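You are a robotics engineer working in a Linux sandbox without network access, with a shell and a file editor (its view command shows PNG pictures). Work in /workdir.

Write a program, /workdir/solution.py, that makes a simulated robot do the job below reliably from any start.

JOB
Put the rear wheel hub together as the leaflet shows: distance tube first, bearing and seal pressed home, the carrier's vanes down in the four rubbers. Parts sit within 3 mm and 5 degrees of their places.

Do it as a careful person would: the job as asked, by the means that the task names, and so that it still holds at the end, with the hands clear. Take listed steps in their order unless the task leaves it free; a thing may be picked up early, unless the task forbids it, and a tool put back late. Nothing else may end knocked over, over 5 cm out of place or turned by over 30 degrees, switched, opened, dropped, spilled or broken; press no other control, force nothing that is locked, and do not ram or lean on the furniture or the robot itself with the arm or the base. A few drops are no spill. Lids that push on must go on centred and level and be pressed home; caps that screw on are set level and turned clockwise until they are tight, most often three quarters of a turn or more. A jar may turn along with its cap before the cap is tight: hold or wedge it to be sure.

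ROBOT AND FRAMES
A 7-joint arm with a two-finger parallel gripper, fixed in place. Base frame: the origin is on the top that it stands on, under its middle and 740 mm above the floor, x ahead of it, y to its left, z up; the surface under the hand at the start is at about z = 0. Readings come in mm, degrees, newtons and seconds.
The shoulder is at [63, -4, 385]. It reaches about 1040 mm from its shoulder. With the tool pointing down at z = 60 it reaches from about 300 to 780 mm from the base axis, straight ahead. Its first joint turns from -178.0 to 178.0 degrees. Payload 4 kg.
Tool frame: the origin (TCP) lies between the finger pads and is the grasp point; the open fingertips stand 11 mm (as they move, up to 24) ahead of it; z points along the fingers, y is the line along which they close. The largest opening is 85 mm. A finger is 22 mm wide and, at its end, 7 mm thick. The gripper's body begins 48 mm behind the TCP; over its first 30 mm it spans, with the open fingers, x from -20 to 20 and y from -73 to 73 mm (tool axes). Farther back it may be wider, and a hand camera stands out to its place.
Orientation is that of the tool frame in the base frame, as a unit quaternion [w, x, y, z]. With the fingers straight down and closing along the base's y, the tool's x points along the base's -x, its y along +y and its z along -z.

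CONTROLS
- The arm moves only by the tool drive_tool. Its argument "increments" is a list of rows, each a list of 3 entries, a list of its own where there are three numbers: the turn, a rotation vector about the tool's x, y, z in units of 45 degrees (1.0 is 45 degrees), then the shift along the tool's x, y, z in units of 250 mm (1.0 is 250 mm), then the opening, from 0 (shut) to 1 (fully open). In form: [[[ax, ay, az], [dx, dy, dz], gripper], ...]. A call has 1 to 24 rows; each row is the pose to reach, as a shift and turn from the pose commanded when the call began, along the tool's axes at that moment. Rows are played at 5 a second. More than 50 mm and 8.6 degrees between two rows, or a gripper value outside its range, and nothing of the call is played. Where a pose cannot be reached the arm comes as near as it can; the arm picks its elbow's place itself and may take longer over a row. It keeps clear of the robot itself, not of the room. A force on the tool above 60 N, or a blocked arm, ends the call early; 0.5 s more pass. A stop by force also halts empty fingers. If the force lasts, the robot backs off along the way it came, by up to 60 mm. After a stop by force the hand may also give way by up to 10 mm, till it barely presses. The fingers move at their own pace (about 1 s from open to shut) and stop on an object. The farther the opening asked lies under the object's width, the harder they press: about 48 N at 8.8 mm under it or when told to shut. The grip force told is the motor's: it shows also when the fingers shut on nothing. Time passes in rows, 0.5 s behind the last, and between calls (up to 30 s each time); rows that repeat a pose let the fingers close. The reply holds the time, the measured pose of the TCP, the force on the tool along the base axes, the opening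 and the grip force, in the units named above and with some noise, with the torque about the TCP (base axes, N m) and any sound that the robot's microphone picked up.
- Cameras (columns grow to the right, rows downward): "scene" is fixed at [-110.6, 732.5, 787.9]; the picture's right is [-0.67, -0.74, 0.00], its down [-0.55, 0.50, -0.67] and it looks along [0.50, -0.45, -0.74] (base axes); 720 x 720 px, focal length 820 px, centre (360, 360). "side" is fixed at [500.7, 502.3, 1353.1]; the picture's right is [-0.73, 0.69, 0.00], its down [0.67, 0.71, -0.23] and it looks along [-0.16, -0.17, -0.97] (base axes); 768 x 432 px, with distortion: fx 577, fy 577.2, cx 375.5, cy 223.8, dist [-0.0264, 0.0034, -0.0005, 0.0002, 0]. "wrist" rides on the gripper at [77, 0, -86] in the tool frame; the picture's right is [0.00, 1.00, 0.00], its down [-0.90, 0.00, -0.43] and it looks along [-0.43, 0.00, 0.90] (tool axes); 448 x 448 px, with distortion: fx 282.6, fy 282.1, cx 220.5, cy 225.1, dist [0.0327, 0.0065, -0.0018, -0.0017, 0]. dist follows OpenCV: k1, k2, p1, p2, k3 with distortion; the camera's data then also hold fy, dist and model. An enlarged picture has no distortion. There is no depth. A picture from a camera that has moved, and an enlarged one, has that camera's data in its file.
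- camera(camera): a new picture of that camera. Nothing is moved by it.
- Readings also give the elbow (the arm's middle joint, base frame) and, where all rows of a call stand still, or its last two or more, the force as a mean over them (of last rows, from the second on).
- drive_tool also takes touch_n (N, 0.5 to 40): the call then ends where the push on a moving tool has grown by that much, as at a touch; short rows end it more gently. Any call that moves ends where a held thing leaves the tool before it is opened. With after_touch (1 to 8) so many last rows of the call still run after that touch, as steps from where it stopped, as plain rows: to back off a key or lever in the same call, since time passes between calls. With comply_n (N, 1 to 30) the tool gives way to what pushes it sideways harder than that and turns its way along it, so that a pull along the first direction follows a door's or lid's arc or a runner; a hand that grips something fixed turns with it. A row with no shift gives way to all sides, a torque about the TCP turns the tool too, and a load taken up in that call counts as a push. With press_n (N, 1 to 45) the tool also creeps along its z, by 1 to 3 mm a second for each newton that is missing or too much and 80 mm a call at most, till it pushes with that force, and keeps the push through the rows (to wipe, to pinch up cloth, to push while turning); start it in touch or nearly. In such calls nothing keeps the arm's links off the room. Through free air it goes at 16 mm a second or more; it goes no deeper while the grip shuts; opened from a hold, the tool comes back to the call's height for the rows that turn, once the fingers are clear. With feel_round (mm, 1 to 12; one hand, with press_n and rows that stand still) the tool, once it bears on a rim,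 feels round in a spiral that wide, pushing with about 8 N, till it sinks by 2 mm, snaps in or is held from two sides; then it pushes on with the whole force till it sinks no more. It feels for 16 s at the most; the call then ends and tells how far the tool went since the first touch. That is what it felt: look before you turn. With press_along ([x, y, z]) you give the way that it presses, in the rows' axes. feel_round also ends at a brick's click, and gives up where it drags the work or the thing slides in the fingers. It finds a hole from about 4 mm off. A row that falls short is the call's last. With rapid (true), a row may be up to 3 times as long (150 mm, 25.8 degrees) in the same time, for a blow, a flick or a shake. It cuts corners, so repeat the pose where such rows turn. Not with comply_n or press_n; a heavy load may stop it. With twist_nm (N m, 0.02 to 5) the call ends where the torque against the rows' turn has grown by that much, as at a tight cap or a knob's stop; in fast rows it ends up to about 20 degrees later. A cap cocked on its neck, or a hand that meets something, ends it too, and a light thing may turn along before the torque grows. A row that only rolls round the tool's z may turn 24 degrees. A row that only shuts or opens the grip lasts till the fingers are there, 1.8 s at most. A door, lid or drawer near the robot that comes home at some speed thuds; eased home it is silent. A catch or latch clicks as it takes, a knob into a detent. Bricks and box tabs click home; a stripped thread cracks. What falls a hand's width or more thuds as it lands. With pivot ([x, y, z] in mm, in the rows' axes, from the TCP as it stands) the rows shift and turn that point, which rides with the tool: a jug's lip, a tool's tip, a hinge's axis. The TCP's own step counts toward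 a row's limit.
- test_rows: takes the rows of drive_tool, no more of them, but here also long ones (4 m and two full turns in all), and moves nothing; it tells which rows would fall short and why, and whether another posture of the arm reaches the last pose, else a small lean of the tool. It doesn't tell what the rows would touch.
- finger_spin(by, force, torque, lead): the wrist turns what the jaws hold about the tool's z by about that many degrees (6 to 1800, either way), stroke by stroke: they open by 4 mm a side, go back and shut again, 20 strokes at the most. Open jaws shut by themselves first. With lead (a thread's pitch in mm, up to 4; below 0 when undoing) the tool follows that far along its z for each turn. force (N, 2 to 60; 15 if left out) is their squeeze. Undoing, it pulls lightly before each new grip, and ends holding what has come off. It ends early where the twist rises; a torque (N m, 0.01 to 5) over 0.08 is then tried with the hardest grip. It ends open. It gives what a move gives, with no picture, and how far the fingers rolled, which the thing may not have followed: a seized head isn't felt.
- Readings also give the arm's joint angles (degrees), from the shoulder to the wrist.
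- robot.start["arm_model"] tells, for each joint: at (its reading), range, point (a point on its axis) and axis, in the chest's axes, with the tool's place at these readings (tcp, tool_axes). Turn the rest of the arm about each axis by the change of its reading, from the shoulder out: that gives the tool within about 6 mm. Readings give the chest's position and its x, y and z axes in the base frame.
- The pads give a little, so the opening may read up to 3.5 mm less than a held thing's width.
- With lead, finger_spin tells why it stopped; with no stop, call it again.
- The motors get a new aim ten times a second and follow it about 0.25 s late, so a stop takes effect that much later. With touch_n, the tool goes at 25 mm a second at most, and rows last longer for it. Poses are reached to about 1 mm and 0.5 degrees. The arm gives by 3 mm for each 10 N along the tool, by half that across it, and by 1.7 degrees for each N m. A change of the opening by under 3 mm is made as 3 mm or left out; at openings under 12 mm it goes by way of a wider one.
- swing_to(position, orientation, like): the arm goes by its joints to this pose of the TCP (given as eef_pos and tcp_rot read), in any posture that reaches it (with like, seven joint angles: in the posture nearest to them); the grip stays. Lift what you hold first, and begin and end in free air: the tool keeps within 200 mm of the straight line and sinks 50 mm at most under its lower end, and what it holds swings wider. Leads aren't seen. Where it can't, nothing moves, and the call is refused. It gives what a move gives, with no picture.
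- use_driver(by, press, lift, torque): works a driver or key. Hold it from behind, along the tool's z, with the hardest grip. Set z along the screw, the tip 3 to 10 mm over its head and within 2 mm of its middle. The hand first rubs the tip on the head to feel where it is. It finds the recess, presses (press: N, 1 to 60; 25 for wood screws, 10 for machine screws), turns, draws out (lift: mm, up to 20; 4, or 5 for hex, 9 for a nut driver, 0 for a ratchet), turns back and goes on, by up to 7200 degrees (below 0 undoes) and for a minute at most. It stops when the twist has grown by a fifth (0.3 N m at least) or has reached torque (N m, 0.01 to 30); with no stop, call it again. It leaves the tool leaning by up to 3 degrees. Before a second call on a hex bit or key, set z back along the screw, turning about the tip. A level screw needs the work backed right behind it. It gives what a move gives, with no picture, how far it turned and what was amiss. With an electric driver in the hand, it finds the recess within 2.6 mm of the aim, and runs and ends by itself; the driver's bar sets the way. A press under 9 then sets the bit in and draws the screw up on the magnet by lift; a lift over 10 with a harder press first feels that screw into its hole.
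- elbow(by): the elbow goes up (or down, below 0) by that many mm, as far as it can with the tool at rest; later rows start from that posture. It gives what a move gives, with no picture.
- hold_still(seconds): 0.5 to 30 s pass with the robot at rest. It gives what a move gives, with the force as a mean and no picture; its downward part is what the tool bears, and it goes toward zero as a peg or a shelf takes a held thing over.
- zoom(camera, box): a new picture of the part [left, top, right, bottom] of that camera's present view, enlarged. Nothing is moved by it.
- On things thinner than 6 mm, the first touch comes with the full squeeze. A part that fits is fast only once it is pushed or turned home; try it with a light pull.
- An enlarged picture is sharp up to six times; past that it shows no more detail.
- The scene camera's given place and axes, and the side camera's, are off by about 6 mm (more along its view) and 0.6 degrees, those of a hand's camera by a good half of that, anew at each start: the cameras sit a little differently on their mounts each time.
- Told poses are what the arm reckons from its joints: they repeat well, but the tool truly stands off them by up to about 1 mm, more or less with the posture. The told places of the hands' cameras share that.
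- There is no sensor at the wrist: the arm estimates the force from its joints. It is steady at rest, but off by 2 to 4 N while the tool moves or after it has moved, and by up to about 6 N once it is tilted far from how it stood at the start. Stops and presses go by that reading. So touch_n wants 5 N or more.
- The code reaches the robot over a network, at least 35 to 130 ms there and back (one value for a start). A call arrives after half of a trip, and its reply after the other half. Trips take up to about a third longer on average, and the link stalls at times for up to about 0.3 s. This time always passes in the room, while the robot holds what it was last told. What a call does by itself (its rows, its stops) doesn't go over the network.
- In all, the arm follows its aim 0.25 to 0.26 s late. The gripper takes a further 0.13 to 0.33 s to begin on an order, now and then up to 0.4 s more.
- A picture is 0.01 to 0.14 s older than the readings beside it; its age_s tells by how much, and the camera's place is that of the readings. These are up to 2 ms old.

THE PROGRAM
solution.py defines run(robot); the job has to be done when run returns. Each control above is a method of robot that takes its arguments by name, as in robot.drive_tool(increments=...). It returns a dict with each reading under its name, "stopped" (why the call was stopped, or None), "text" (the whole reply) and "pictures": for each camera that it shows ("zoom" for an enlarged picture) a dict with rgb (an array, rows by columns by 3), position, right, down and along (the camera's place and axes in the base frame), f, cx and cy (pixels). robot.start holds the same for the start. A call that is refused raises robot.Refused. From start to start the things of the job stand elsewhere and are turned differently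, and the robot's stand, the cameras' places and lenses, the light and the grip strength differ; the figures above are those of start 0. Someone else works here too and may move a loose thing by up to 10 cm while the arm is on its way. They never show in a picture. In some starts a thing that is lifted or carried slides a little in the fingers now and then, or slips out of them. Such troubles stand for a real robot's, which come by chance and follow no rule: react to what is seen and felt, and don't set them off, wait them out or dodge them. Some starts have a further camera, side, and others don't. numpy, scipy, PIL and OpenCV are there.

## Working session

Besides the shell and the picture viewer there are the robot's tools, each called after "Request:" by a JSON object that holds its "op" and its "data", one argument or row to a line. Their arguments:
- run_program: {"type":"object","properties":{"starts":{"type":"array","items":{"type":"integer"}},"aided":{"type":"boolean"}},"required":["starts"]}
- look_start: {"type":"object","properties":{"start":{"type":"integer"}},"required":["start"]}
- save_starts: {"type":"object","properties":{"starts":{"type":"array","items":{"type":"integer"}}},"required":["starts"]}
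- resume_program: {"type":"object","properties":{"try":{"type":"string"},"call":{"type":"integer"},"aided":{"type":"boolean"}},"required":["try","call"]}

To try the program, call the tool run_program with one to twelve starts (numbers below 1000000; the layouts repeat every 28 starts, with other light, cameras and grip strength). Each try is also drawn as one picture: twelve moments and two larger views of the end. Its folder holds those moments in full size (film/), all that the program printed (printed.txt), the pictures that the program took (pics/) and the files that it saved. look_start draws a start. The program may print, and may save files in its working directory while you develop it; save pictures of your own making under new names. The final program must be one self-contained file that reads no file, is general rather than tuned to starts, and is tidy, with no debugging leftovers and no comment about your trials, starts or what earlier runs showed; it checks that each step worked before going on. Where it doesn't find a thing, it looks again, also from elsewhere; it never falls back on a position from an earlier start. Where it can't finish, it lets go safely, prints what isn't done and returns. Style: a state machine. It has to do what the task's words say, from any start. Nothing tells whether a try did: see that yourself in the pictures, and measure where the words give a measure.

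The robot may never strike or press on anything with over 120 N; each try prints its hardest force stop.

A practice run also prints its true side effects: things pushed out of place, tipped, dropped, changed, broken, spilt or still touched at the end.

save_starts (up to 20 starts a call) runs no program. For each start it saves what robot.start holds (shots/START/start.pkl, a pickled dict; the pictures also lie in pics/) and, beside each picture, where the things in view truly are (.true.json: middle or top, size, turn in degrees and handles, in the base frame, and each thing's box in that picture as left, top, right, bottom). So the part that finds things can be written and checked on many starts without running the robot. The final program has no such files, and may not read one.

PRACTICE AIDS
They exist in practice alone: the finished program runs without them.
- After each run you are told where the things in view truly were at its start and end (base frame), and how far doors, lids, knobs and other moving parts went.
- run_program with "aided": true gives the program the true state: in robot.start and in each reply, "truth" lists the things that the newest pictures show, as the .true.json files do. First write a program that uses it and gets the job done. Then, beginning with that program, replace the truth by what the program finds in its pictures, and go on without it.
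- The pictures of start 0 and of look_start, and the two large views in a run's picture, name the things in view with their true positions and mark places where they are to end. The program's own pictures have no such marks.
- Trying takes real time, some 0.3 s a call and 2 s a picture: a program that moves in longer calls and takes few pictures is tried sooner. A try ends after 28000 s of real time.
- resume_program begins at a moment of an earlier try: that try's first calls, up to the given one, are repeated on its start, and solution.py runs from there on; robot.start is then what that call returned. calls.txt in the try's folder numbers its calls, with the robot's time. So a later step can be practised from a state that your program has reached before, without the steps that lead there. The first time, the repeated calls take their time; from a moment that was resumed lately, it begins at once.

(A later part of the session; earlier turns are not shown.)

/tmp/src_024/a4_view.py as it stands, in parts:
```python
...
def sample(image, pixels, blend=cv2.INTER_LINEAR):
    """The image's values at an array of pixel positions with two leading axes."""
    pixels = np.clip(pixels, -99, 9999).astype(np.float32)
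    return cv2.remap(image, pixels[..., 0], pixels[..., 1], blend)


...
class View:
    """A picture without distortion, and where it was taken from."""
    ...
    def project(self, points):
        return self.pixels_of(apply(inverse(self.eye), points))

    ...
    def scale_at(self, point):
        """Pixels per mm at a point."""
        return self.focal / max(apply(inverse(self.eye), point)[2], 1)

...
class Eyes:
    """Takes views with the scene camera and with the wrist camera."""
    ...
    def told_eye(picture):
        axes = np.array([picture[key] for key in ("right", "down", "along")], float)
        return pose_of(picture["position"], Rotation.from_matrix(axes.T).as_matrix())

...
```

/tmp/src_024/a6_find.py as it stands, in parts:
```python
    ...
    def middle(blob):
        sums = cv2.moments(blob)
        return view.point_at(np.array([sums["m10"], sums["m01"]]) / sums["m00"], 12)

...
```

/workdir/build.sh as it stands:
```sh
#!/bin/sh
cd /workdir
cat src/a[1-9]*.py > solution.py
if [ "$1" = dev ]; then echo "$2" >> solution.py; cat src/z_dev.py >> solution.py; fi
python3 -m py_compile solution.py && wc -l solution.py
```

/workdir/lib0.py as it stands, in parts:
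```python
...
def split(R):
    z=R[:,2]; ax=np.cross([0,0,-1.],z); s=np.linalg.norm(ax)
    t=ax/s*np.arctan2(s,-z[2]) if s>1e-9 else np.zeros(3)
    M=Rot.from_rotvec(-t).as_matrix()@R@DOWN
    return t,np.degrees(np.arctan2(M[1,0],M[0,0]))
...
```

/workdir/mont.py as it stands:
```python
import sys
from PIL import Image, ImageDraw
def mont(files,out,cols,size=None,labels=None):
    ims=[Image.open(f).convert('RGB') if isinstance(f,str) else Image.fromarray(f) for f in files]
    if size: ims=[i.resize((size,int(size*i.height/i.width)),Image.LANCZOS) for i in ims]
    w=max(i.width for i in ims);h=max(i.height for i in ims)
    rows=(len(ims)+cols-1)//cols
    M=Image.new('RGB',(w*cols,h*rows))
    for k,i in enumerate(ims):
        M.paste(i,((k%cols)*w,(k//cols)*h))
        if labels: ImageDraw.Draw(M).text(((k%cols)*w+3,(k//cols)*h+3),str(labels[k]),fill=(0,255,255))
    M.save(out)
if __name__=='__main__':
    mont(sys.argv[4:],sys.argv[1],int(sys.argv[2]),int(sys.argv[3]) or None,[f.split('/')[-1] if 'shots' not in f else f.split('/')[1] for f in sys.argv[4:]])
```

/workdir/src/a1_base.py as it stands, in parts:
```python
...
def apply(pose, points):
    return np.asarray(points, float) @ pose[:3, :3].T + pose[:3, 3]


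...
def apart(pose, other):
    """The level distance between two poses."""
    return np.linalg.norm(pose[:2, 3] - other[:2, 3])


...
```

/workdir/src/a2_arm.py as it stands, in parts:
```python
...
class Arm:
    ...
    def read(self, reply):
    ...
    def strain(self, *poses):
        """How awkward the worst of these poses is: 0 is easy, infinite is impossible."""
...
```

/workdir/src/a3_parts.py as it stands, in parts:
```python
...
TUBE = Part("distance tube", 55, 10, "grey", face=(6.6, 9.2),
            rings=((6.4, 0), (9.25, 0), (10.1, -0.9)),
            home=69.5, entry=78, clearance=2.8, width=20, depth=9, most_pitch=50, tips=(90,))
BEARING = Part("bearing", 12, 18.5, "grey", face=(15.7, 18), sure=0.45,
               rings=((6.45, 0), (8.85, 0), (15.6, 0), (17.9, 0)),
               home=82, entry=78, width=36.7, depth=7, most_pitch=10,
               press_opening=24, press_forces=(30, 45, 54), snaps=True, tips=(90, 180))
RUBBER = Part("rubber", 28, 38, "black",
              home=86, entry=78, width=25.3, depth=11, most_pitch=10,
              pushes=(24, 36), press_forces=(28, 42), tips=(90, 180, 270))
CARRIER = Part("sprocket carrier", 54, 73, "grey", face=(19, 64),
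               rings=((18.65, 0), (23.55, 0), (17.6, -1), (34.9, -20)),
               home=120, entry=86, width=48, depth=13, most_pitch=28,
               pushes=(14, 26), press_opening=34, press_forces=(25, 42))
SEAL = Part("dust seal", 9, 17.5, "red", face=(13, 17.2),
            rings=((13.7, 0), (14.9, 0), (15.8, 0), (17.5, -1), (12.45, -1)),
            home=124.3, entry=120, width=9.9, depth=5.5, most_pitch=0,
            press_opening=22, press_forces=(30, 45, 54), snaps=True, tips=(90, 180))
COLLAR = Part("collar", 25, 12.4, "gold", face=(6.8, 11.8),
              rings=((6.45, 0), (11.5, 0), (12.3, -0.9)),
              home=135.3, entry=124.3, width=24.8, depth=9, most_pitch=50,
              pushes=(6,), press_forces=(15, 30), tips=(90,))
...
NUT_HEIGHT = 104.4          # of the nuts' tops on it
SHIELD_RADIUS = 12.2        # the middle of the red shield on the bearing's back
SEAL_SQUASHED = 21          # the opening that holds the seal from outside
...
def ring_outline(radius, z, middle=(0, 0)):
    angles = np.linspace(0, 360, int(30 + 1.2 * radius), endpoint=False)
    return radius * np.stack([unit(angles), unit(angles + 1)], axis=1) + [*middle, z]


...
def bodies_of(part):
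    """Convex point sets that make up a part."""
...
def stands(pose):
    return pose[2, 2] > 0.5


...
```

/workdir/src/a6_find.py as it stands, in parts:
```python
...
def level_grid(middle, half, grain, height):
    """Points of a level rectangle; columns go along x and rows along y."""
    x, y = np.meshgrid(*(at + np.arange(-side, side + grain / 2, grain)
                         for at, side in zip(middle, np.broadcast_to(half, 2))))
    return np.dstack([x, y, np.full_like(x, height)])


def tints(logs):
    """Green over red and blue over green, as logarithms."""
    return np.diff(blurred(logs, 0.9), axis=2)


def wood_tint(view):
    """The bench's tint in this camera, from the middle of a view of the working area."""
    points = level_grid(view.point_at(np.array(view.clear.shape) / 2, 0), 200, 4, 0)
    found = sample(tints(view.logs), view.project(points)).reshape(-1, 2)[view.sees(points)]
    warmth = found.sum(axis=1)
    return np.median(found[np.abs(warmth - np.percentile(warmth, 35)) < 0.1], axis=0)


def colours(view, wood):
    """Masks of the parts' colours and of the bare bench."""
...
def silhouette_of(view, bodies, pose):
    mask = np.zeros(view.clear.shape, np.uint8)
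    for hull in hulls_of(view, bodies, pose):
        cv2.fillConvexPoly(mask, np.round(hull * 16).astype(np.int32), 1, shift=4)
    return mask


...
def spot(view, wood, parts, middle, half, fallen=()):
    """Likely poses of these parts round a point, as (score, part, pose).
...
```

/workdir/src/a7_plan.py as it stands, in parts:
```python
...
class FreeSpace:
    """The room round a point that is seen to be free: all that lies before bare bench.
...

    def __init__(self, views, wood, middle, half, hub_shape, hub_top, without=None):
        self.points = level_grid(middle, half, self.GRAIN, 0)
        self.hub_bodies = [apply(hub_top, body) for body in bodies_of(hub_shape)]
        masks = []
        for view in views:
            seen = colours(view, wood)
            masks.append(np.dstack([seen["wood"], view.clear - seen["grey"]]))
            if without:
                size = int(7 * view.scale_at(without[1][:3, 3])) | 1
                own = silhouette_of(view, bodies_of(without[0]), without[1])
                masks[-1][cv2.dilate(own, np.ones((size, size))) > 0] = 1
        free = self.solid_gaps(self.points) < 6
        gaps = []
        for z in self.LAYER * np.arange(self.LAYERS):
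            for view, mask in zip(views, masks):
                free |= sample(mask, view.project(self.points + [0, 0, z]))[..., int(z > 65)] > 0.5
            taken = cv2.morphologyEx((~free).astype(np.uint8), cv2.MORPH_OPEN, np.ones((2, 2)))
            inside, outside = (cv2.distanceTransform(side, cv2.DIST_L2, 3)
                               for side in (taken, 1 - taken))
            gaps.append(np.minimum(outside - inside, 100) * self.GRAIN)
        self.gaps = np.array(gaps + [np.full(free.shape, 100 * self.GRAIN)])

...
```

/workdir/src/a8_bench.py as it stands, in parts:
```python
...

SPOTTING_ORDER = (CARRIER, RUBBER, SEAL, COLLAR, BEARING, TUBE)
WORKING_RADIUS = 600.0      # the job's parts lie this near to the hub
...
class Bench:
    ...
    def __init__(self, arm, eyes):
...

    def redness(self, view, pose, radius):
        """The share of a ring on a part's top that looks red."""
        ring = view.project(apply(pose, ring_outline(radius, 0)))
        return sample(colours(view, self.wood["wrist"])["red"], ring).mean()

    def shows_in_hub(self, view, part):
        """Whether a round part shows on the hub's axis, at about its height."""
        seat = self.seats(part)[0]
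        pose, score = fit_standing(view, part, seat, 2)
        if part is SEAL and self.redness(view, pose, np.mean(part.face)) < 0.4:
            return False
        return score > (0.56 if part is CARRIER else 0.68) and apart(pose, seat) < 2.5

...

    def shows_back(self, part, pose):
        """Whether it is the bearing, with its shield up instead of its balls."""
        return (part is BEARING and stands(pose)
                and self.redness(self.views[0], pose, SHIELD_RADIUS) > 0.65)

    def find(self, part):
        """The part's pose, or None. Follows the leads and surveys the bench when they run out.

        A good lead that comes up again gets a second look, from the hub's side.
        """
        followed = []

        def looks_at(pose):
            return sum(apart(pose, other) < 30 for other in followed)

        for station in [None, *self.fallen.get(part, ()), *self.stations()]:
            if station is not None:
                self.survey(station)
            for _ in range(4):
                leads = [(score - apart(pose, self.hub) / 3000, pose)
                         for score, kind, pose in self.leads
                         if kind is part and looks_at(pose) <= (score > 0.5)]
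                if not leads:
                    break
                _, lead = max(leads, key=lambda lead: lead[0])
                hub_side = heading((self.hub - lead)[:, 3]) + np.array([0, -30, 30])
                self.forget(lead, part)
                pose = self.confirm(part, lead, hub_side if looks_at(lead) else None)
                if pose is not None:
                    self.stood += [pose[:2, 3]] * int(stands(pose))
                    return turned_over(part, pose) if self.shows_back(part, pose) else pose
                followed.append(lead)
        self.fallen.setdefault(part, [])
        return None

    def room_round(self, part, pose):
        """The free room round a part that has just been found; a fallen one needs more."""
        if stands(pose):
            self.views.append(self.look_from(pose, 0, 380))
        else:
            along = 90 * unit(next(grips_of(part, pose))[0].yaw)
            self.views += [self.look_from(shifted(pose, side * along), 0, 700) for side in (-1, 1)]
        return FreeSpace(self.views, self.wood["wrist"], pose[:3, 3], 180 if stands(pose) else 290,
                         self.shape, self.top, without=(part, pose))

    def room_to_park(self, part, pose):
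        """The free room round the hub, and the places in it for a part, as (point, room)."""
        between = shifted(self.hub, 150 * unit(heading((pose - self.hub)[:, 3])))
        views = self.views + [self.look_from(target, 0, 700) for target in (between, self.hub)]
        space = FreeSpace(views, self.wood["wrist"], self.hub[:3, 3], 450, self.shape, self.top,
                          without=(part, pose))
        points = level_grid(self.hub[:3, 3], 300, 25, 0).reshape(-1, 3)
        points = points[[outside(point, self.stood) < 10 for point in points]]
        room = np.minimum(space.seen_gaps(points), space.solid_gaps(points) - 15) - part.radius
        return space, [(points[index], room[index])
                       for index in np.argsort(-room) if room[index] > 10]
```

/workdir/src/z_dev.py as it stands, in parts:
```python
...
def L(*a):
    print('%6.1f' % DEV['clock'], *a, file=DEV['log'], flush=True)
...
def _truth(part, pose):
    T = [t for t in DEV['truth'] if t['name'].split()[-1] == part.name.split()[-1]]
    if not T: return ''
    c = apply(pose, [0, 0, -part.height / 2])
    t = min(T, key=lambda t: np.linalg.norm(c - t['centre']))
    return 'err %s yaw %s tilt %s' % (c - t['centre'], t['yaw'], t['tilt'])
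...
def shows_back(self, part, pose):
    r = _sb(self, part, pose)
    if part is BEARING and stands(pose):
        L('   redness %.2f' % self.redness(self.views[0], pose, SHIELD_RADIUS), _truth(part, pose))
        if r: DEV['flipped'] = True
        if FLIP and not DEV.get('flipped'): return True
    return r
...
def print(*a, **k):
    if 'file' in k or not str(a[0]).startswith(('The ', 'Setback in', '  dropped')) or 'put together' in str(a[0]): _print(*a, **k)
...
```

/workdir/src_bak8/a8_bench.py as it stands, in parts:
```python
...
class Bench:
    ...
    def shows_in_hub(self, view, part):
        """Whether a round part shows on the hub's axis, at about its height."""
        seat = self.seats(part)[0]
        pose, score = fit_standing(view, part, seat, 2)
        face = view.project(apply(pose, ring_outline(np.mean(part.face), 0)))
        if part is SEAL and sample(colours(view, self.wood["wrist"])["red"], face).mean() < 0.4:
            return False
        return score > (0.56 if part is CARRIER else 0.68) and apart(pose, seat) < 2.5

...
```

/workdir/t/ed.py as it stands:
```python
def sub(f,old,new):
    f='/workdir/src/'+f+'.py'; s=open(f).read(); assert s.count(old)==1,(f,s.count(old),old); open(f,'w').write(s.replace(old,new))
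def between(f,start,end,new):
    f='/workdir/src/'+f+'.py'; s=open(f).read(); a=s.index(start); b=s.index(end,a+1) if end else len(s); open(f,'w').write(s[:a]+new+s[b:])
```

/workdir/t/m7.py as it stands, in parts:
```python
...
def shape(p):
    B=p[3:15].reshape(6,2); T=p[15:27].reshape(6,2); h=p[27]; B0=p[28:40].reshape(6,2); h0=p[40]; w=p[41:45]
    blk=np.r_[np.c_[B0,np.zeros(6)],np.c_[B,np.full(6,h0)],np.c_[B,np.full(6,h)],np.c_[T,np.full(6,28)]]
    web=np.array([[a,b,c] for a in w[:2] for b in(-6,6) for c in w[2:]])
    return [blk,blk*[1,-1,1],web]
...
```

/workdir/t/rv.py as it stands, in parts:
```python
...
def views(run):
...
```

```bash
cd /workdir && cat > t/flip.sh <<'EOF'
#!/bin/sh
grep "SETBACK\|redness\|grasp yaw\|parking \|blob\|thud" runs/$1/log.txt | sed 's/  */ /g; s/aside 0 direct//; s/t0\.[0-9] //; s/stopped in.*//; s/gaps.*//; s/bearing //; s/strain.*//' | cut -c1-130 | head -${2:-24}
EOF
chmod +x t/flip.sh; for s in 0 3 6; do echo == $s; t/flip.sh 050_start$s 22; done
```

```text
== 0
 46.8 redness 0.00 err [ 0.1 -0.9 0. ] yaw 5.0 tilt 0
 52.0 grasp yaw 150 pitch 37 tipping -90 w 37  0 
 57.0 parking [473.6 180.4 18.5] up [-0.5 0.9 -0. ] of 67 
 102.3 blob [478.2 181.1 18.5] up [-0.5 0.9 0. ] s0.80 err [ 2.2 -0.9 -0.5] yaw 30.0 tilt 90 f010
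 105.5 blob [476.3 180.4 18.5] up [-0.5 0.9 0. ] s0.77 err [ 0.3 -1.6 -0.5] yaw 30.0 tilt 90 f011
 109.1 grasp yaw 390 pitch 0 tipping 0 w 12  0 
 116.3 parking [473.4 130.2 18.5] up [-0.3 0.9 0. ] of 70 
 156.9 blob [478.8 130.7 18.5] up [-0.3 0.9 0. ] s0.84 err [ 2.8 -0.3 -0.5] yaw 20.0 tilt 90 f013
 160.0 blob [476.7 130.4 18.5] up [-0.3 0.9 0. ] s0.80 err [ 0.7 -0.6 -0.5] yaw 20.0 tilt 90 f014
 163.7 grasp yaw 110 pitch 37 tipping -90 w 37  0 
 168.8 parking [573.7 155.2 10.3] up [-0. 0. 1.] of 72 
 206.0 !! SETBACK it does not meet the bench where it should
 219.4 !! SETBACK it does not meet the bench where it should
 249.8 blob [823.6 243.3 18.5] up [0.3 1. 0. ] s0.35 err [348.6 113.3 -0.5] yaw 20.0 tilt 90 f016
 254.1 blob [829.4 244.1 18.5] up [-0.2 1. 0. ] s0.30 err [354.4 114.1 -0.5] yaw 20.0 tilt 90 f017
 256.5 blob [873.1 243.2 18.5] up [0.3 1. 0. ] s0.35 err [398.1 113.2 -0.5] yaw 20.0 tilt 90 f018
 259.6 blob [878.4 244.6 18.5] up [0.2 1. 0. ] s0.31 err [403.4 114.6 -0.5] yaw 20.0 tilt 90 f019
 273.5 blob [477.7 130. 18.5] up [-0.3 0.9 0. ] s0.83 err [ 2.7 -0. -0.5] yaw 20.0 tilt 90 f020
 276.0 blob [476. 129.7 18.5] up [-0.3 0.9 0. ] s0.56 err [ 1. -0.3 -0.5] yaw 20.0 tilt 90 f021
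 279.5 grasp yaw 110 pitch 37 tipping -90 w 37  0 
 283.9 parking [598.4 205.1 10.3] up [-0. -0. 1.] of 84 
 338.7 blob [823.4 242.9 18.5] up [0.3 1. 0. ] s0.36 err [224.4 38.9 12.5] yaw -2.0 tilt 180 f023
== 3
 54.8 redness 0.00 err [-0.6 0. 0. ] yaw -95.0 tilt 0
 61.6 grasp yaw 90 pitch 37 tipping -90 w 37  0 
 65.0 parking [307.8 400.2 18.5] up [-0.9 0.3 -0. ] of 49 
 123.4 blob [307.1 399.5 18.5] up [-0.9 0.3 0. ] s0.73 err [ 0.1 1.5 -0.5] yaw 70.0 tilt 90 f011
 126.6 blob [307.1 398.1 18.5] up [-0.9 0.3 0. ] s0.76 err [ 0.1 0.1 -0.5] yaw 70.0 tilt 90 f012
 130.2 grasp yaw 160 pitch 37 tipping -90 w 37  0 
 134.0 parking [308.1 400.1 10.3] up [-0. 0. 1.] of 50 
 189.6 blob [329.2 309.6 18.5] up [0.3 1. 0. ] s0.30 err [ 20.2 -90.4 12.5] yaw -63.0 tilt 180 f014
 192.5 blob [329.2 309.6 18.5] up [0.3 1. 0. ] s0.00 err [ 20.2 -90.4 12.5] yaw -63.0 tilt 180 f015
 205.1 blob [324.8 318.9 18.5] up [-0.9 0.4 0. ] s0.30 err [ 15.8 -81.1 12.5] yaw -63.0 tilt 180 f016
 217.2 blob [874.7 244.4 18.5] up [0.3 1. 0. ] s0.33 err [ 565.7 -155.6 12.5] yaw -63.0 tilt 180 f017
 220.2 blob [879.3 245.4 18.5] up [0.2 1. 0. ] s0.32 err [ 570.3 -154.6 12.5] yaw -63.0 tilt 180 f018
 222.8 blob [824.2 244.1 18.5] up [0.3 1. 0. ] s0.36 err [ 515.2 -155.9 12.5] yaw -63.0 tilt 180 f019
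 225.7 blob [830.4 245.9 18.5] up [-0.2 1. 0. ] s0.30 err [ 521.4 -154.1 12.5] yaw -63.0 tilt 180 f020
 227.8 blob [924.4 243.8 18.5] up [0.3 1. 0. ] s0.35 err [ 615.4 -156.2 12.5] yaw -63.0 tilt 180 f021
 230.8 blob [929.3 245.6 18.5] up [0.2 1. 0. ] s0.31 err [ 620.3 -154.4 12.5] yaw -63.0 tilt 180 f022
 290.9 blob [875.5 245.3 18.5] up [0.3 1. 0. ] s0.30 err [ 566.5 -154.7 12.5] yaw -63.0 tilt 180 f023
 293.6 blob [879.3 245.6 18.5] up [0.2 1. 0. ] s0.33 err [ 570.3 -154.4 12.5] yaw -63.0 tilt 180 f024
 307.6 blob [328.9 309.5 18.5] up [0.3 1. 0. ] s0.30 err [ 19.9 -90.5 12.5] yaw -63.0 tilt 180 f026
 310.3 blob [328.9 309.5 18.5] up [0.3 1. 0. ] s0.00 err [ 19.9 -90.5 12.5] yaw -63.0 tilt 180 f027
 313.7 blob [824.2 244.5 18.5] up [0.3 1. 0. ] s0.36 err [ 515.2 -155.5 12.5] yaw -63.0 tilt 180 f028
 317.1 blob [830.3 245.8 18.5] up [0.2 1. 0. ] s0.31 err [ 521.3 -154.2 12.5] yaw -63.0 tilt 180 f029
== 6
 56.0 redness 0.00 err [-0.1 -0.5 0. ] yaw -16.0 tilt 0
 61.7 grasp yaw 300 pitch 37 tipping -90 w 37  0 
 65.5 parking [601.9 216.7 18.5] up [-0.5 0.9 0. ] of 49 
 100.8 !! SETBACK it does not meet the bench where it should
 112.7 !! SETBACK it does not meet the bench where it should
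 143.2 blob [641.4 153.9 18.5] up [0.6 0.8 0. ] s0.30 err [ 12.4 -82.1 12.5] yaw -16.0 tilt 0 f011
 147.2 blob [641.4 153.9 18.5] up [0.6 0.8 0. ] s0.00 err [ 12.4 -82.1 12.5] yaw -16.0 tilt 0 f012
 150.8 redness 0.00 err [-0.9 -0.4 0. ] yaw -16.0 tilt 0
 156.5 grasp yaw 300 pitch 37 tipping -90 w 37  0 
 160.5 parking [627. 166.6 18.5] up [ 0.5 -0.9 0. ] of 51 
 194.1 !! SETBACK it does not meet the bench where it should
 203.7 !! SETBACK it does not meet the bench where it should
 235.0 blob [641.1 153.7 18.5] up [-0.3 1. 0. ] s0.30 err [ 13.1 -82.3 12.5] yaw -16.0 tilt 0 f015
 237.2 redness 0.00 err [-0.7 -0.5 0. ] yaw -16.0 tilt 0
 242.9 grasp yaw 300 pitch 37 tipping -90 w 37  0 
 246.7 parking [602.4 216.9 18.5] up [-0.5 0.9 0. ] of 49 
 281.8 !! SETBACK it does not meet the bench where it should
 293.6 !! SETBACK it does not meet the bench where it should
 323.2 blob [641.7 153.5 18.5] up [-0.3 1. 0. ] s0.31 err [ 14.7 -82.5 12.5] yaw -17.0 tilt 0 f018
 327.0 blob [641.7 153.5 18.5] up [-0.3 1. 0. ] s0.00 err [ 14.7 -82.5 12.5] yaw -17.0 tilt 0 f019
 330.5 redness 0.00 err [-0.6 -0.2 0. ] yaw -17.0 tilt 0
 336.1 grasp yaw 300 pitch 37 tipping -90 w 37  0 
```

```bash
cd /workdir && sed -n '/ 134.0 /,/ 192.5 /p' runs/050_start3/log.txt | grep -v "travel\|settle" | sed 's/  */ /g' | cut -c1-170 | head -24; echo; sed -n '/ 65.5 /,/ 130\./p' runs/050_start6/log.txt | sed 's/  */ /g' | cut -c1-150 | head -30;  grep -B2 "does not meet" runs/050_start[0124]/log.txt | grep lower | sed 's/  */ /g' | cut -c1-150 | head
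```

```text
 134.0 parking [308.1 400.1 10.3] up [-0. 0. 1.] of 50 strain 4.6 t0.1 gaps 55 21 solid 161
 134.0 APPROACH bearing call 92
 145.9 lower left 0.1 push 2.1 at [294.5 402.9 67.7] off [-0.1 0.3] 
 149.4 lower left -0.8 push 0.9 at [294.1 402.6 31.3] off [-0.5 0. ] 
 149.4 TAKE bearing call 99
 151.1 grip (0.0,) w 36.7 f 44 
 152.3 CARRY bearing call 101
 154.6 PARK bearing call 102
 172.6 lower left 6.4 push 2.5 at [301.9 411.3 22.4] off [7.3 8.7] stopped in row 19: the force o
 174.1 grip (49.7,) w 49.9 f 0 
 175.3 INSPECT_HUB bearing call 110
 183.0 fit_standing hub [482.8 200.2 78. ] y8.1 l0.0 moved [-0.3 0.1 0. ] s0.58 err [ 0.8 0.2 -0. ] yaw -172.0 tilt 0 f013
 183.0 turn 8.1 s0.76
 183.0 FIND_PART bearing call 113
 187.3 note wrist [('rubb', 0.85, 394, 370), ('tube', 0.77, 335, 318), ('bear', 0.47, 331, 309), ('seal', 0.45, 308, 399)]
 189.6 note wrist [('rubb', 0.84, 393, 370), ('tube', 0.81, 336, 318), ('rubb', 0.76, 335, 170), ('carr', 0.48, 193, 209), ('seal', 0.41, 308, 400), ('bear', 0.36, 332, 3
 189.6 blob bearing [329.2 309.6 18.5] up [0.3 1. 0. ] s0.30 err [ 20.2 -90.4 12.5] yaw -63.0 tilt 180 f014

 65.5 travel [425.1 125.4 300.3] y58.0 l15.0 q [ -4 12 -17 117 -11 41 54]
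 65.5 parking [601.9 216.7 18.5] up [-0.5 0.9 0. ] of 49 strain 1.7 t0.1 gaps 69 58 solid 42
 65.5 APPROACH bearing call 46
 73.0 travel [633.6 228.7 94.3] y-60.1 l37.0 q [ 7 73 5 49 -38 79 -51]
 73.9 settle res [-0.4 0. -0.5] [ 0.1 -0. -0.1]
 77.5 lower left -0.2 push 0.4 at [633.1 228.8 42.4] off [-0.6 -0.2] 
 78.4 settle res [ 0.4 0.2 -0.1] [ 0.1 -0. -0.1]
 80.2 lower left 0.2 push 2.3 at [633.4 228.8 26.9] off [-0.3 -0.2] 
 80.2 TAKE bearing call 52
 81.9 grip (0.0,) w 36.9 f 37 
 83.0 CARRY bearing call 54
 85.6 PARK bearing call 55
 97.4 travel [612.2 198.1 91.3] y120.1 l53.2 q [ -4 81 -8 43 -36 88 132]
 100.8 lower left 27.5 push 0.6 at [613.1 199. 45.7] off [-20.6 -30. ] stopped in row 15: the force o
 100.8 !! SETBACK it does not meet the bench where it should
 100.8 RECOVER bearing call 61
 102.0 grip (0.0,) w 36.9 f 36 
 102.0 CARRY bearing call 62
 104.3 PARK bearing call 63
 109.2 travel [612.4 198.1 91.3] y120.0 l53.1 q [ -4 81 -10 43 -34 88 132]
 112.7 lower left 27.6 push 0.3 at [613.2 198.1 45.8] off [-20.5 -30.9] stopped in row 15: the force o
 112.7 !! SETBACK it does not meet the bench where it should
 112.7 RECOVER bearing call 67
 113.8 grip (0.0,) w 36.9 f 36 
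 113.8 PUT_BACK bearing call 68
 125.0 travel [633. 228.3 106.7] y-60.4 l37.0 q [ 10 72 12 49 -44 82 -49]
 125.0 SET_DOWN bearing call 73
 129.9 lower left 1.1 push 3.0 at [632.7 228.7 27.4] off [-1. -0.3] 
 131.5 grip (56.9,) w 56.4 f 0 
 132.6 INSPECT_HUB bearing call 76
runs/050_start0/log.txt- 206.0 lower left 31.8 push 3.2 at [560.8 155.1 47.3] off [88.6 12.2] stopped in row 13: the force o
runs/050_start0/log.txt- 219.4 lower left 31.9 push 1.9 at [560.5 155.9 47.4] off [88.3 13. ] stopped in row 14: the force o
```

```bash
cd /workdir && cat > t/fs.py <<'EOF'
exec(open('/workdir/t/rv.py').read())
import json
def load(f):
    j=json.load(open(f[:-4]+'.json')); return View(dict(rgb=np.array(Image.open(f).convert('RGB')),f=j['f'],cx=j['cx'],cy=j['cy']),Eyes.told_eye(j))
def pics(run): return sorted(glob.glob('/workdir/runs/%s/pics/*zoom*.png'%run),key=lambda f:int(os.path.basename(f).split('_')[0]))
if __name__=='__main__':
  rows=[]
  for run,lo,hi,pt in (('050_start0',83,95,[577,142,12]),('050_start6',36,46,[643,165,27])):
    F=pics(run); wood=wood_tint(load(F[1])); ims=[]
    for f in F:
        n=int(os.path.basename(f).split('_')[0])
        if not lo<=n<=hi+40: continue
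        v=load(f)
        if v.eye[2,3]>500 or v.scale_at(np.array(pt))>2.2: continue
        u=np.int32(v.project(np.array(pt,float))); s=int(45*v.scale_at(np.array(pt)))
        if min(u)<s or max(u)>v.rgb.shape[0]-s: continue
        c=colours(v,wood); a=v.rgb[u[1]-s:u[1]+s,u[0]-s:u[0]+s]; b=a*(1-c['wood'][u[1]-s:u[1]+s,u[0]-s:u[0]+s,None])+np.array([0,90,0])*c['wood'][u[1]-s:u[1]+s,u[0]-s:u[0]+s,None]
        ims.append(cv2.resize(np.vstack([a,b.astype(np.uint8)]),(130,260)))
    rows.append(np.hstack((ims+[np.zeros((260,130,3),np.uint8)]*9)[:9]))
  Image.fromarray(np.vstack(rows)).save('/tmp/m.png')
EOF
python3 t/fs.py; ls runs/050_start0/pics | sed -n 60,70p | tr '\n' ' '; grep -c . runs/050_start0/calls.txt; grep -h "in the way" runs/0[34]*/log.txt | wc -l
```

```text
082_zoom.png 085_zoom.json 085_zoom.png 087_zoom.json 087_zoom.png 089_zoom.json 089_zoom.png 092_zoom.json 092_zoom.png 115_zoom.json 115_zoom.png 459
0
```

View /tmp/m.png

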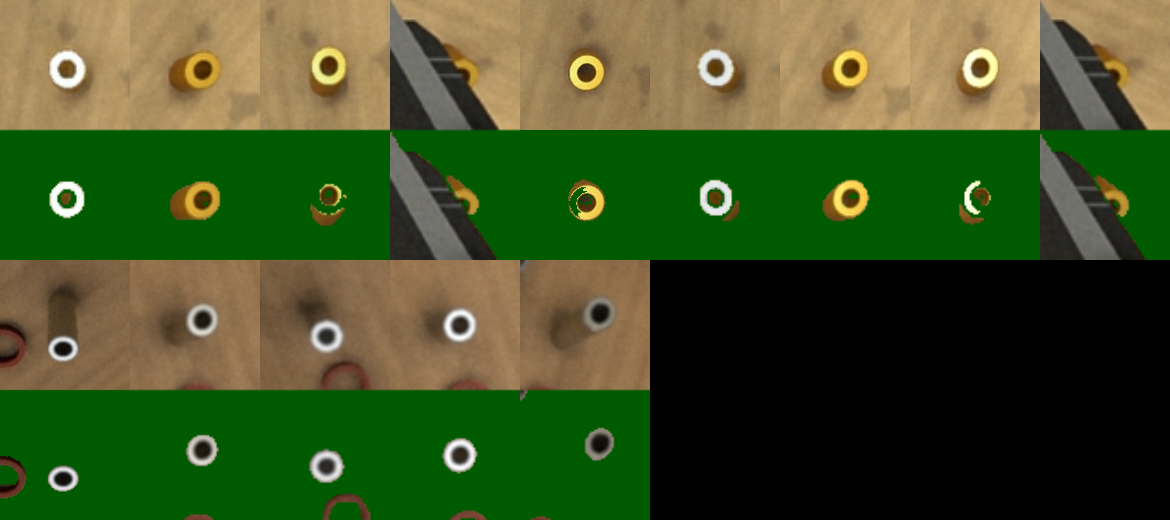

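```bash
cd /workdir && for s in 1 2 4; do echo == $s; t/flip.sh 050_start$s 60 | grep -v "err \[ *-\?[0-9][0-9][0-9]" | awk '!(/blob/ && ++n%2)' | head -19; done
```

```text
== 1
 59.3 redness 0.00 err [ 0.1 -0.1 0. ] yaw 91.0 tilt 0
 64.5 grasp yaw 270 pitch 37 tipping -90 w 37  0 
 68.2 parking [ 596.8 -268.4 18.5] up [-0.5 -0.9 0. ] of 59 
 121.5 blob [ 599.8 -270.1 18.5] up [0.5 0.9 0. ] s0.80 err [ 0.8 -0.1 -0.5] yaw 150.0 tilt 90 f012
 125.4 grasp yaw -120 pitch 37 tipping -90 w 37  0 
 129.1 parking [ 647. -293.4 10.3] up [ 0. -0. 1.] of 63 
 174.4 redness 1.00 err [0.6 0.2 0. ] yaw -48.0 tilt 180
 181.9 grasp yaw 210 pitch 37 tipping -90 w 37  0 
 186.2 parking [ 596.9 -268.5 18.5] up [-0.5 -0.9 -0. ] of 62 
 245.5 blob [ 598.8 -269.3 18.5] up [0.5 0.9 0. ] s0.81 err [ 0.8 -0.3 -0.5] yaw -30.0 tilt 90 f017
 250.6 grasp yaw -120 pitch 37 tipping -90 w 37  0 
 254.2 parking [ 647. -293.3 10.3] up [ 0. -0. 1.] of 62 
 306.1 redness 0.00 err [ 0.4 -0.6 0. ] yaw 40.0 tilt 0
 309.7 grasp yaw 330 pitch 0 tipping 0 w 37  1 
== 2
 16.1 !! SETBACK the hub is not where it was
 72.1 redness 0.00 err [-1.6 -0. 0. ] yaw 108.0 tilt 0
 77.1 grasp yaw 300 pitch 37 tipping -90 w 37  0 
 80.5 parking [655.8 103.2 18.5] up [0.2 1. 0. ] of 86 
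 134.4 blob [657.3 101.7 18.5] up [0.2 1. 0. ] s0.75 err [ 0.3 -0.3 -0.5] yaw 170.0 tilt 90 f012
 138.3 grasp yaw 80 pitch 37 tipping -90 w 37  0 
 141.8 parking [606. 28.1 10.3] up [-0. -0. 1.] of 92 
 190.7 redness 1.00 
 196.6 grasp yaw 60 pitch 37 tipping -90 w 37  0 
 200.7 parking [606. 28.3 18.5] up [ 0.2 1. -0. ] of 95 
 254.7 blob [602.9 28.4 18.5] up [0.2 1. 0. ] s0.73 err [-1.1 -0.6 -0.5] yaw -10.0 tilt 90 f017
 258.3 grasp yaw 350 pitch 0 tipping 0 w 12  0 
 261.5 parking [406.2 53.3 18.5] up [0. 1. 0.] of 93 
 303.1 blob [407.2 52.2 18.5] up [0. 1. 0.] s0.84 err [0.2 0.2 0.5] yaw 0.0 tilt 90 f020
 311.6 grasp yaw 90 pitch 37 tipping -90 w 37  0 
 316.3 parking [631.3 53.5 10.3] up [-0. -0. 1.] of 83 
 362.8 redness 0.00 err [-1.4 -1. 0. ] yaw -138.0 tilt 0
 365.7 grasp yaw 0 pitch 0 tipping 0 w 37  1 
== 4
 56.5 redness 0.00 err [0.3 0.9 0. ] yaw 61.0 tilt 0
 62.4 grasp yaw 225 pitch 37 tipping -90 w 37  0 
 66.1 parking [ 526.4 -418.9 18.5] up [0.8 0.6 0. ] of 87 
 125.8 blob [ 525.3 -417.7 18.5] up [0.8 0.6 0. ] s0.86 err [ 0.3 0.3 -0.5] yaw -50.0 tilt 90 f012
 129.8 grasp yaw 40 pitch 37 tipping -90 w 37  0 
 133.5 parking [ 651.1 -369. 10.3] up [-0. 0. 1.] of 86 
 196.9 blob [ 733.2 -393.2 18.5] up [-0.9 0.5 0. ] s0.00 err [ 80.2 -24.2 12.5] yaw -42.0 tilt 180 f015
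 225.2 redness 0.09 err [-0. 0.7 0. ] yaw -42.0 tilt 180
 232.9 grasp yaw 195 pitch 37 tipping -90 w 37  0 
 238.2 parking [ 526. -393.8 18.5] up [-0.5 -0.9 -0. ] of 117 
 298.9 blob [ 526.4 -393.4 18.5] up [0.5 0.9 0. ] s0.75 err [-0.6 0.6 -0.5] yaw -31.0 tilt 90 f019
 304.1 grasp yaw -120 pitch 37 tipping -90 w 37  0 
 307.7 parking [ 676.3 -319.1 10.3] up [0. 0. 1.] of 114 
 354.4 redness 0.00 err [-0.6 0.8 0. ] yaw 33.0 tilt 0
 358.7 grasp yaw 225 pitch 37 tipping -90 w 37  0 
 363.1 parking [ 500.7 -393.9 18.5] up [-0.8 -0.6 0. ] of 106 
 421.1 blob [ 505.5 -398.7 18.5] up [0.8 0.6 0. ] s0.87 err [ 0.5 0.3 -0.5] yaw 130.0 tilt 90 f024
 424.9 grasp yaw -140 pitch 37 tipping -90 w 37  0 
 428.6 parking [ 676.3 -318.7 10.3] up [ 0. -0. 1.] of 120 
```

```bash
cd /workdir && grep -B2 "redness" runs/050_start4/log.txt | grep -o "f0[0-9]*$" | tr '\n' ' '; grep "redness\|thud" runs/050_start4/log.txt | cut -c1-120; cd runs/050_start4; python3 ../../mont.py /tmp/m.png 6 220 $(ls f*standing_bearing.jpg | head -6) $(ls ../050_start1/f*standing_bearing.jpg | head -3) $(ls ../050_start2/f*standing_bearing.jpg | head -3)
```

```text
f009 f016 f021 f028 f032 f037   56.5    redness 0.00 err [0.3 0.9 0. ] yaw 61.0 tilt 0
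 225.2    redness 0.09 err [-0.   0.7  0. ] yaw -42.0 tilt 180
 354.4    redness 0.00 err [-0.6  0.8  0. ] yaw 33.0 tilt 0
 526.8    redness 0.00 
 641.6    redness 0.25 err [0.3 0.7 0. ] yaw 117.0 tilt 180
 769.1    redness 0.00 err [-0.4  1.2  0. ] yaw -87.0 tilt 0
 806.0    ~ elbow heard thud, thud, thud stop None w 0.0 [516.9, -381.0, 300.2]
```

View /tmp/m.png

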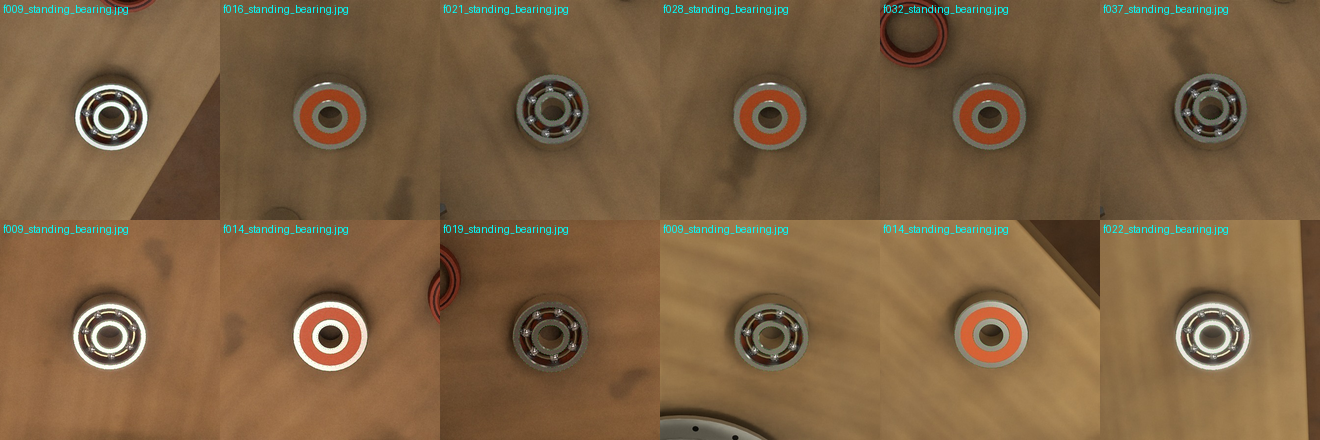

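```bash
cd /workdir && cat > /tmp/e.py <<'EOF'
exec(open('/workdir/t/ed.py').read())
sub('a3_parts', 'the middle of the red shield on', 'the middle of the orange shield on')
between('a8_bench', '    def redness(self', '    def shows_in_hub', '')
sub('a8_bench', '''        if part is SEAL and self.redness(view, pose, np.mean(part.face)) < 0.4:
''','''        face = view.project(apply(pose, ring_outline(np.mean(part.face), 0)))
        if part is SEAL and sample(colours(view, self.wood["wrist"])["red"], face).mean() < 0.4:
''')
between('a8_bench', '    def shows_back(self', '    def find(self', '''    def shows_back(self, part, pose):
        """Whether it is the bearing with its shield up, where the leaflet shows its balls."""
        view = self.views[0]
        ring = view.project(apply(pose, ring_outline(SHIELD_RADIUS, 0)))
        green = sample(tints(view.logs) - self.wood["wrist"], ring)[..., 0]
        return part is BEARING and stands(pose) and np.median(green) < -0.15

''')
sub('a8_bench', 'SPOTTING_ORDER = (CARRIER, RUBBER, SEAL, COLLAR, BEARING, TUBE)', 'SPOTTING_ORDER = (CARRIER, RUBBER, COLLAR, BEARING, SEAL, TUBE)')
sub('a8_bench', '''    def room_round(self, part, pose):
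''', '''    def free_space(self, views, middle, half, part, pose):
        """The room that is free once a part is taken. Shiny parts can look like the bench."""
        shiny = [(kind, lead) for score, kind, lead in self.leads
                 if kind in (TUBE, COLLAR) and score > 0.6 and apart(lead, pose) > 25]
        return FreeSpace(views, self.wood["wrist"], middle[:3, 3], half, (self.shape, self.top),
                         shiny, without=(part, pose))

    def room_round(self, part, pose):
''')
sub('a8_bench', '''        return FreeSpace(self.views, self.wood["wrist"], pose[:3, 3], 180 if stands(pose) else 290,
                         self.shape, self.top, without=(part, pose))
''', '''        return self.free_space(self.views, pose, 180 if stands(pose) else 290, part, pose)
''')
sub('a8_bench', '''        space = FreeSpace(views, self.wood["wrist"], self.hub[:3, 3], 450, self.shape, self.top,
                          without=(part, pose))
''', '''        space = self.free_space(views, self.hub, 450, part, pose)
''')
between('a7_plan', '    def __init__(self, views', '        free = self.solid_gaps', '''    def __init__(self, views, wood, middle, half, hub, others, without):
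        """The hub, the others that are known to be there and the one to leave out: (part, pose)."""
        self.points = level_grid(middle, half, self.GRAIN, 0)
        self.hub_bodies = [apply(hub[1], body) for body in bodies_of(hub[0])]
        masks = []
        for view in views:
            seen = colours(view, wood)
            masks.append(np.dstack([seen["wood"], view.clear - seen["grey"]]))
            size = int(7 * view.scale_at(without[1][:3, 3])) | 1
            own = silhouette_of(view, bodies_of(without[0]), without[1])
            masks[-1][cv2.dilate(own, np.ones((size, size))) > 0] = 1
        heights = np.zeros(self.points.shape[:2])
        for part, pose in others:
            under = np.linalg.norm(self.points[..., :2] - pose[:2, 3], axis=-1) < part.radius
            heights[under] = pose[2, 3]
''')
sub('a7_plan', '''cv2.MORPH_OPEN, np.ones((2, 2)))
''', '''cv2.MORPH_OPEN, np.ones((2, 2)))
            taken[heights > z] = 1
''')
sub('z_dev', '''        L('   redness %.2f' % self.redness(self.views[0], pose, SHIELD_RADIUS), _truth(part, pose))
''', '''        v = self.views[0]; g = sample(tints(v.logs) - self.wood["wrist"], v.project(apply(pose, ring_outline(SHIELD_RADIUS, 0))))[..., 0]
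        L('   redness %.2f' % np.median(g), _truth(part, pose))
''')
EOF
python3 /tmp/e.py && ./build.sh dev "FLIP=1" && awk 'length>100{print FILENAME": "FNR}' src/a*.py
cat > t/face2.py <<'EOF'
__name__='x'; exec(open('/workdir/t/fs.py').read())
R=[]
for d in sorted(glob.glob('/workdir/runs/04[3-9]_*/views.pkl')+glob.glob('/workdir/runs/050*/views.pkl')):
    run=d.split('/')[-2]; F=pics(run)
    if len(F)<3: continue
    wood=wood_tint(load(F[1]))
    for e in pickle.load(open(d,'rb')):
        if e['tag']=='standing_bearing' and e['pose'][2,3]<20 and e['tool'][2,3]>250 and e['pic']-3<len(F):
            T=[t for t in e['truth'] if 'bearing' in t['name'] and np.linalg.norm(t['centre'][:2]-e['pose'][:2,3])<5]
            if not T or T[0]['tilt']==90: continue
            for k in (4,5,6):
                v=load(F[e['pic']-k])
                if v.scale_at(e['pose'][:3,3])<2.6: break
            else: continue
            v.eye=e['eye'] if abs(v.eye[:3,:3]-e['eye'][:3,:3]).max()<.03 else None
            if v.eye is None: continue
            g=np.median(sample(tints(v.logs)-wood,v.project(apply(e['pose'],ring_outline(12.2,0))))[...,0])
            S=[(k.name[:4],round(float(s),2)) for s,k,p in spot(v,wood,SPOTTING_ORDER,e['pose'][:3,3],25)]
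            R.append((T[0]['tilt'],round(float(g),2),S,run,e['n']))
for r in [r for r in R if r[0]>90][::2]: print(r)
U=sorted([r for r in R if r[0]<10],key=lambda r:r[1]); print(len(U))
for r in U[:4]: print(r)
EOF
python3 t/face2.py
```

```text
2099 solution.py
(159, -0.29, [('bear', 0.77)], '049_start198', 24)
(159, -0.3, [('bear', 0.79)], '049_start198', 34)
(159, -0.3, [('bear', 0.78)], '049_start198', 44)
(159, -0.31, [('bear', 0.77)], '049_start198', 54)
(180, -0.38, [('bear', 0.92)], '050_start1', 14)
(180, -0.58, [('bear', 0.57)], '050_start4', 32)
76
(0, -0.02, [('bear', 0.76)], '047_start45', 17)
(0, -0.02, [('bear', 0.64)], '049_start196', 16)
(0, -0.0, [('bear', 0.75)], '047_start50', 17)
(0, -0.0, [('bear', 0.71)], '048_start70', 16)
```

```bash
cd /workdir && sed -n '/ 769.1 /,/ 812\./p' runs/050_start4/log.txt | sed 's/  */ /g' | cut -c1-150 | grep -v "settle\|note" | sed -n 3,26p
```

```text
 769.1 redness 0.00 err [-0.4 1.2 0. ] yaw -87.0 tilt 0
 769.1 PLAN_GRASP bearing call 455
 771.5 travel [ 546.3 -294.1 299.2] y-31.5 l14.9 q [-38 31 -10 88 8 47 -6]
 773.6 travel [ 741.1 -307.5 299.5] y-24.3 l24.9 q [-28 49 -9 57 10 50 -5]
 773.6 grasp yaw 225 pitch 37 tipping -90 w 37 aside 0 direct 0 t0.0 gaps 47 66 solid 94
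 773.6 PLAN_PARKING bearing call 459
 776.2 travel [ 530.5 -273.4 300. ] y-30.1 l15.0 q [-37 28 -10 93 8 45 -6]
 778.1 travel [ 386.7 -239.6 300.2] y-36.3 l15.2 q [-45 12 -9 118 3 36 -3]
 778.1 parking [ 500.9 -394.1 18.5] up [-0.8 -0.6 0. ] of 111 strain 1.9 t0.5 gaps 48 -8 solid 16
 778.1 APPROACH bearing call 463
 785.9 travel [ 671.9 -324.9 93.5] y-135.1 l36.8 q [-44 72 -2 51 -40 62 -70]
 790.3 lower left 0.2 push 2.2 at [ 672.7 -325.2 42.8] off [ 0.4 -0.1] 
 792.9 lower left -0.4 push 0.6 at [ 672.3 -325.3 26.3] off [-0. -0.2] 
 792.9 TAKE bearing call 469
 795.1 grip (0.0,) w 36.8 f 37 
 796.3 CARRY bearing call 471
 798.9 PARK bearing call 472
 806.0 ~ elbow heard thud, thud, thud stop None w 0.0 [516.9, -381.0, 300.2]
 806.7 ~ drive_tool heard stop stopped in row 1: the held thing left the tool; the commanded pose is now the measured one w 0.0 [516.9, -381.1, 291.7]
 806.7 !! SETBACK it is not in the fingers
 806.7 RECOVER bearing call 476
 807.9 grip (0.0,) w 0.0 f 30 
 809.5 grip (6.0,) w 6.0 f 0 
 810.5 INSPECT_HUB bearing call 479
```

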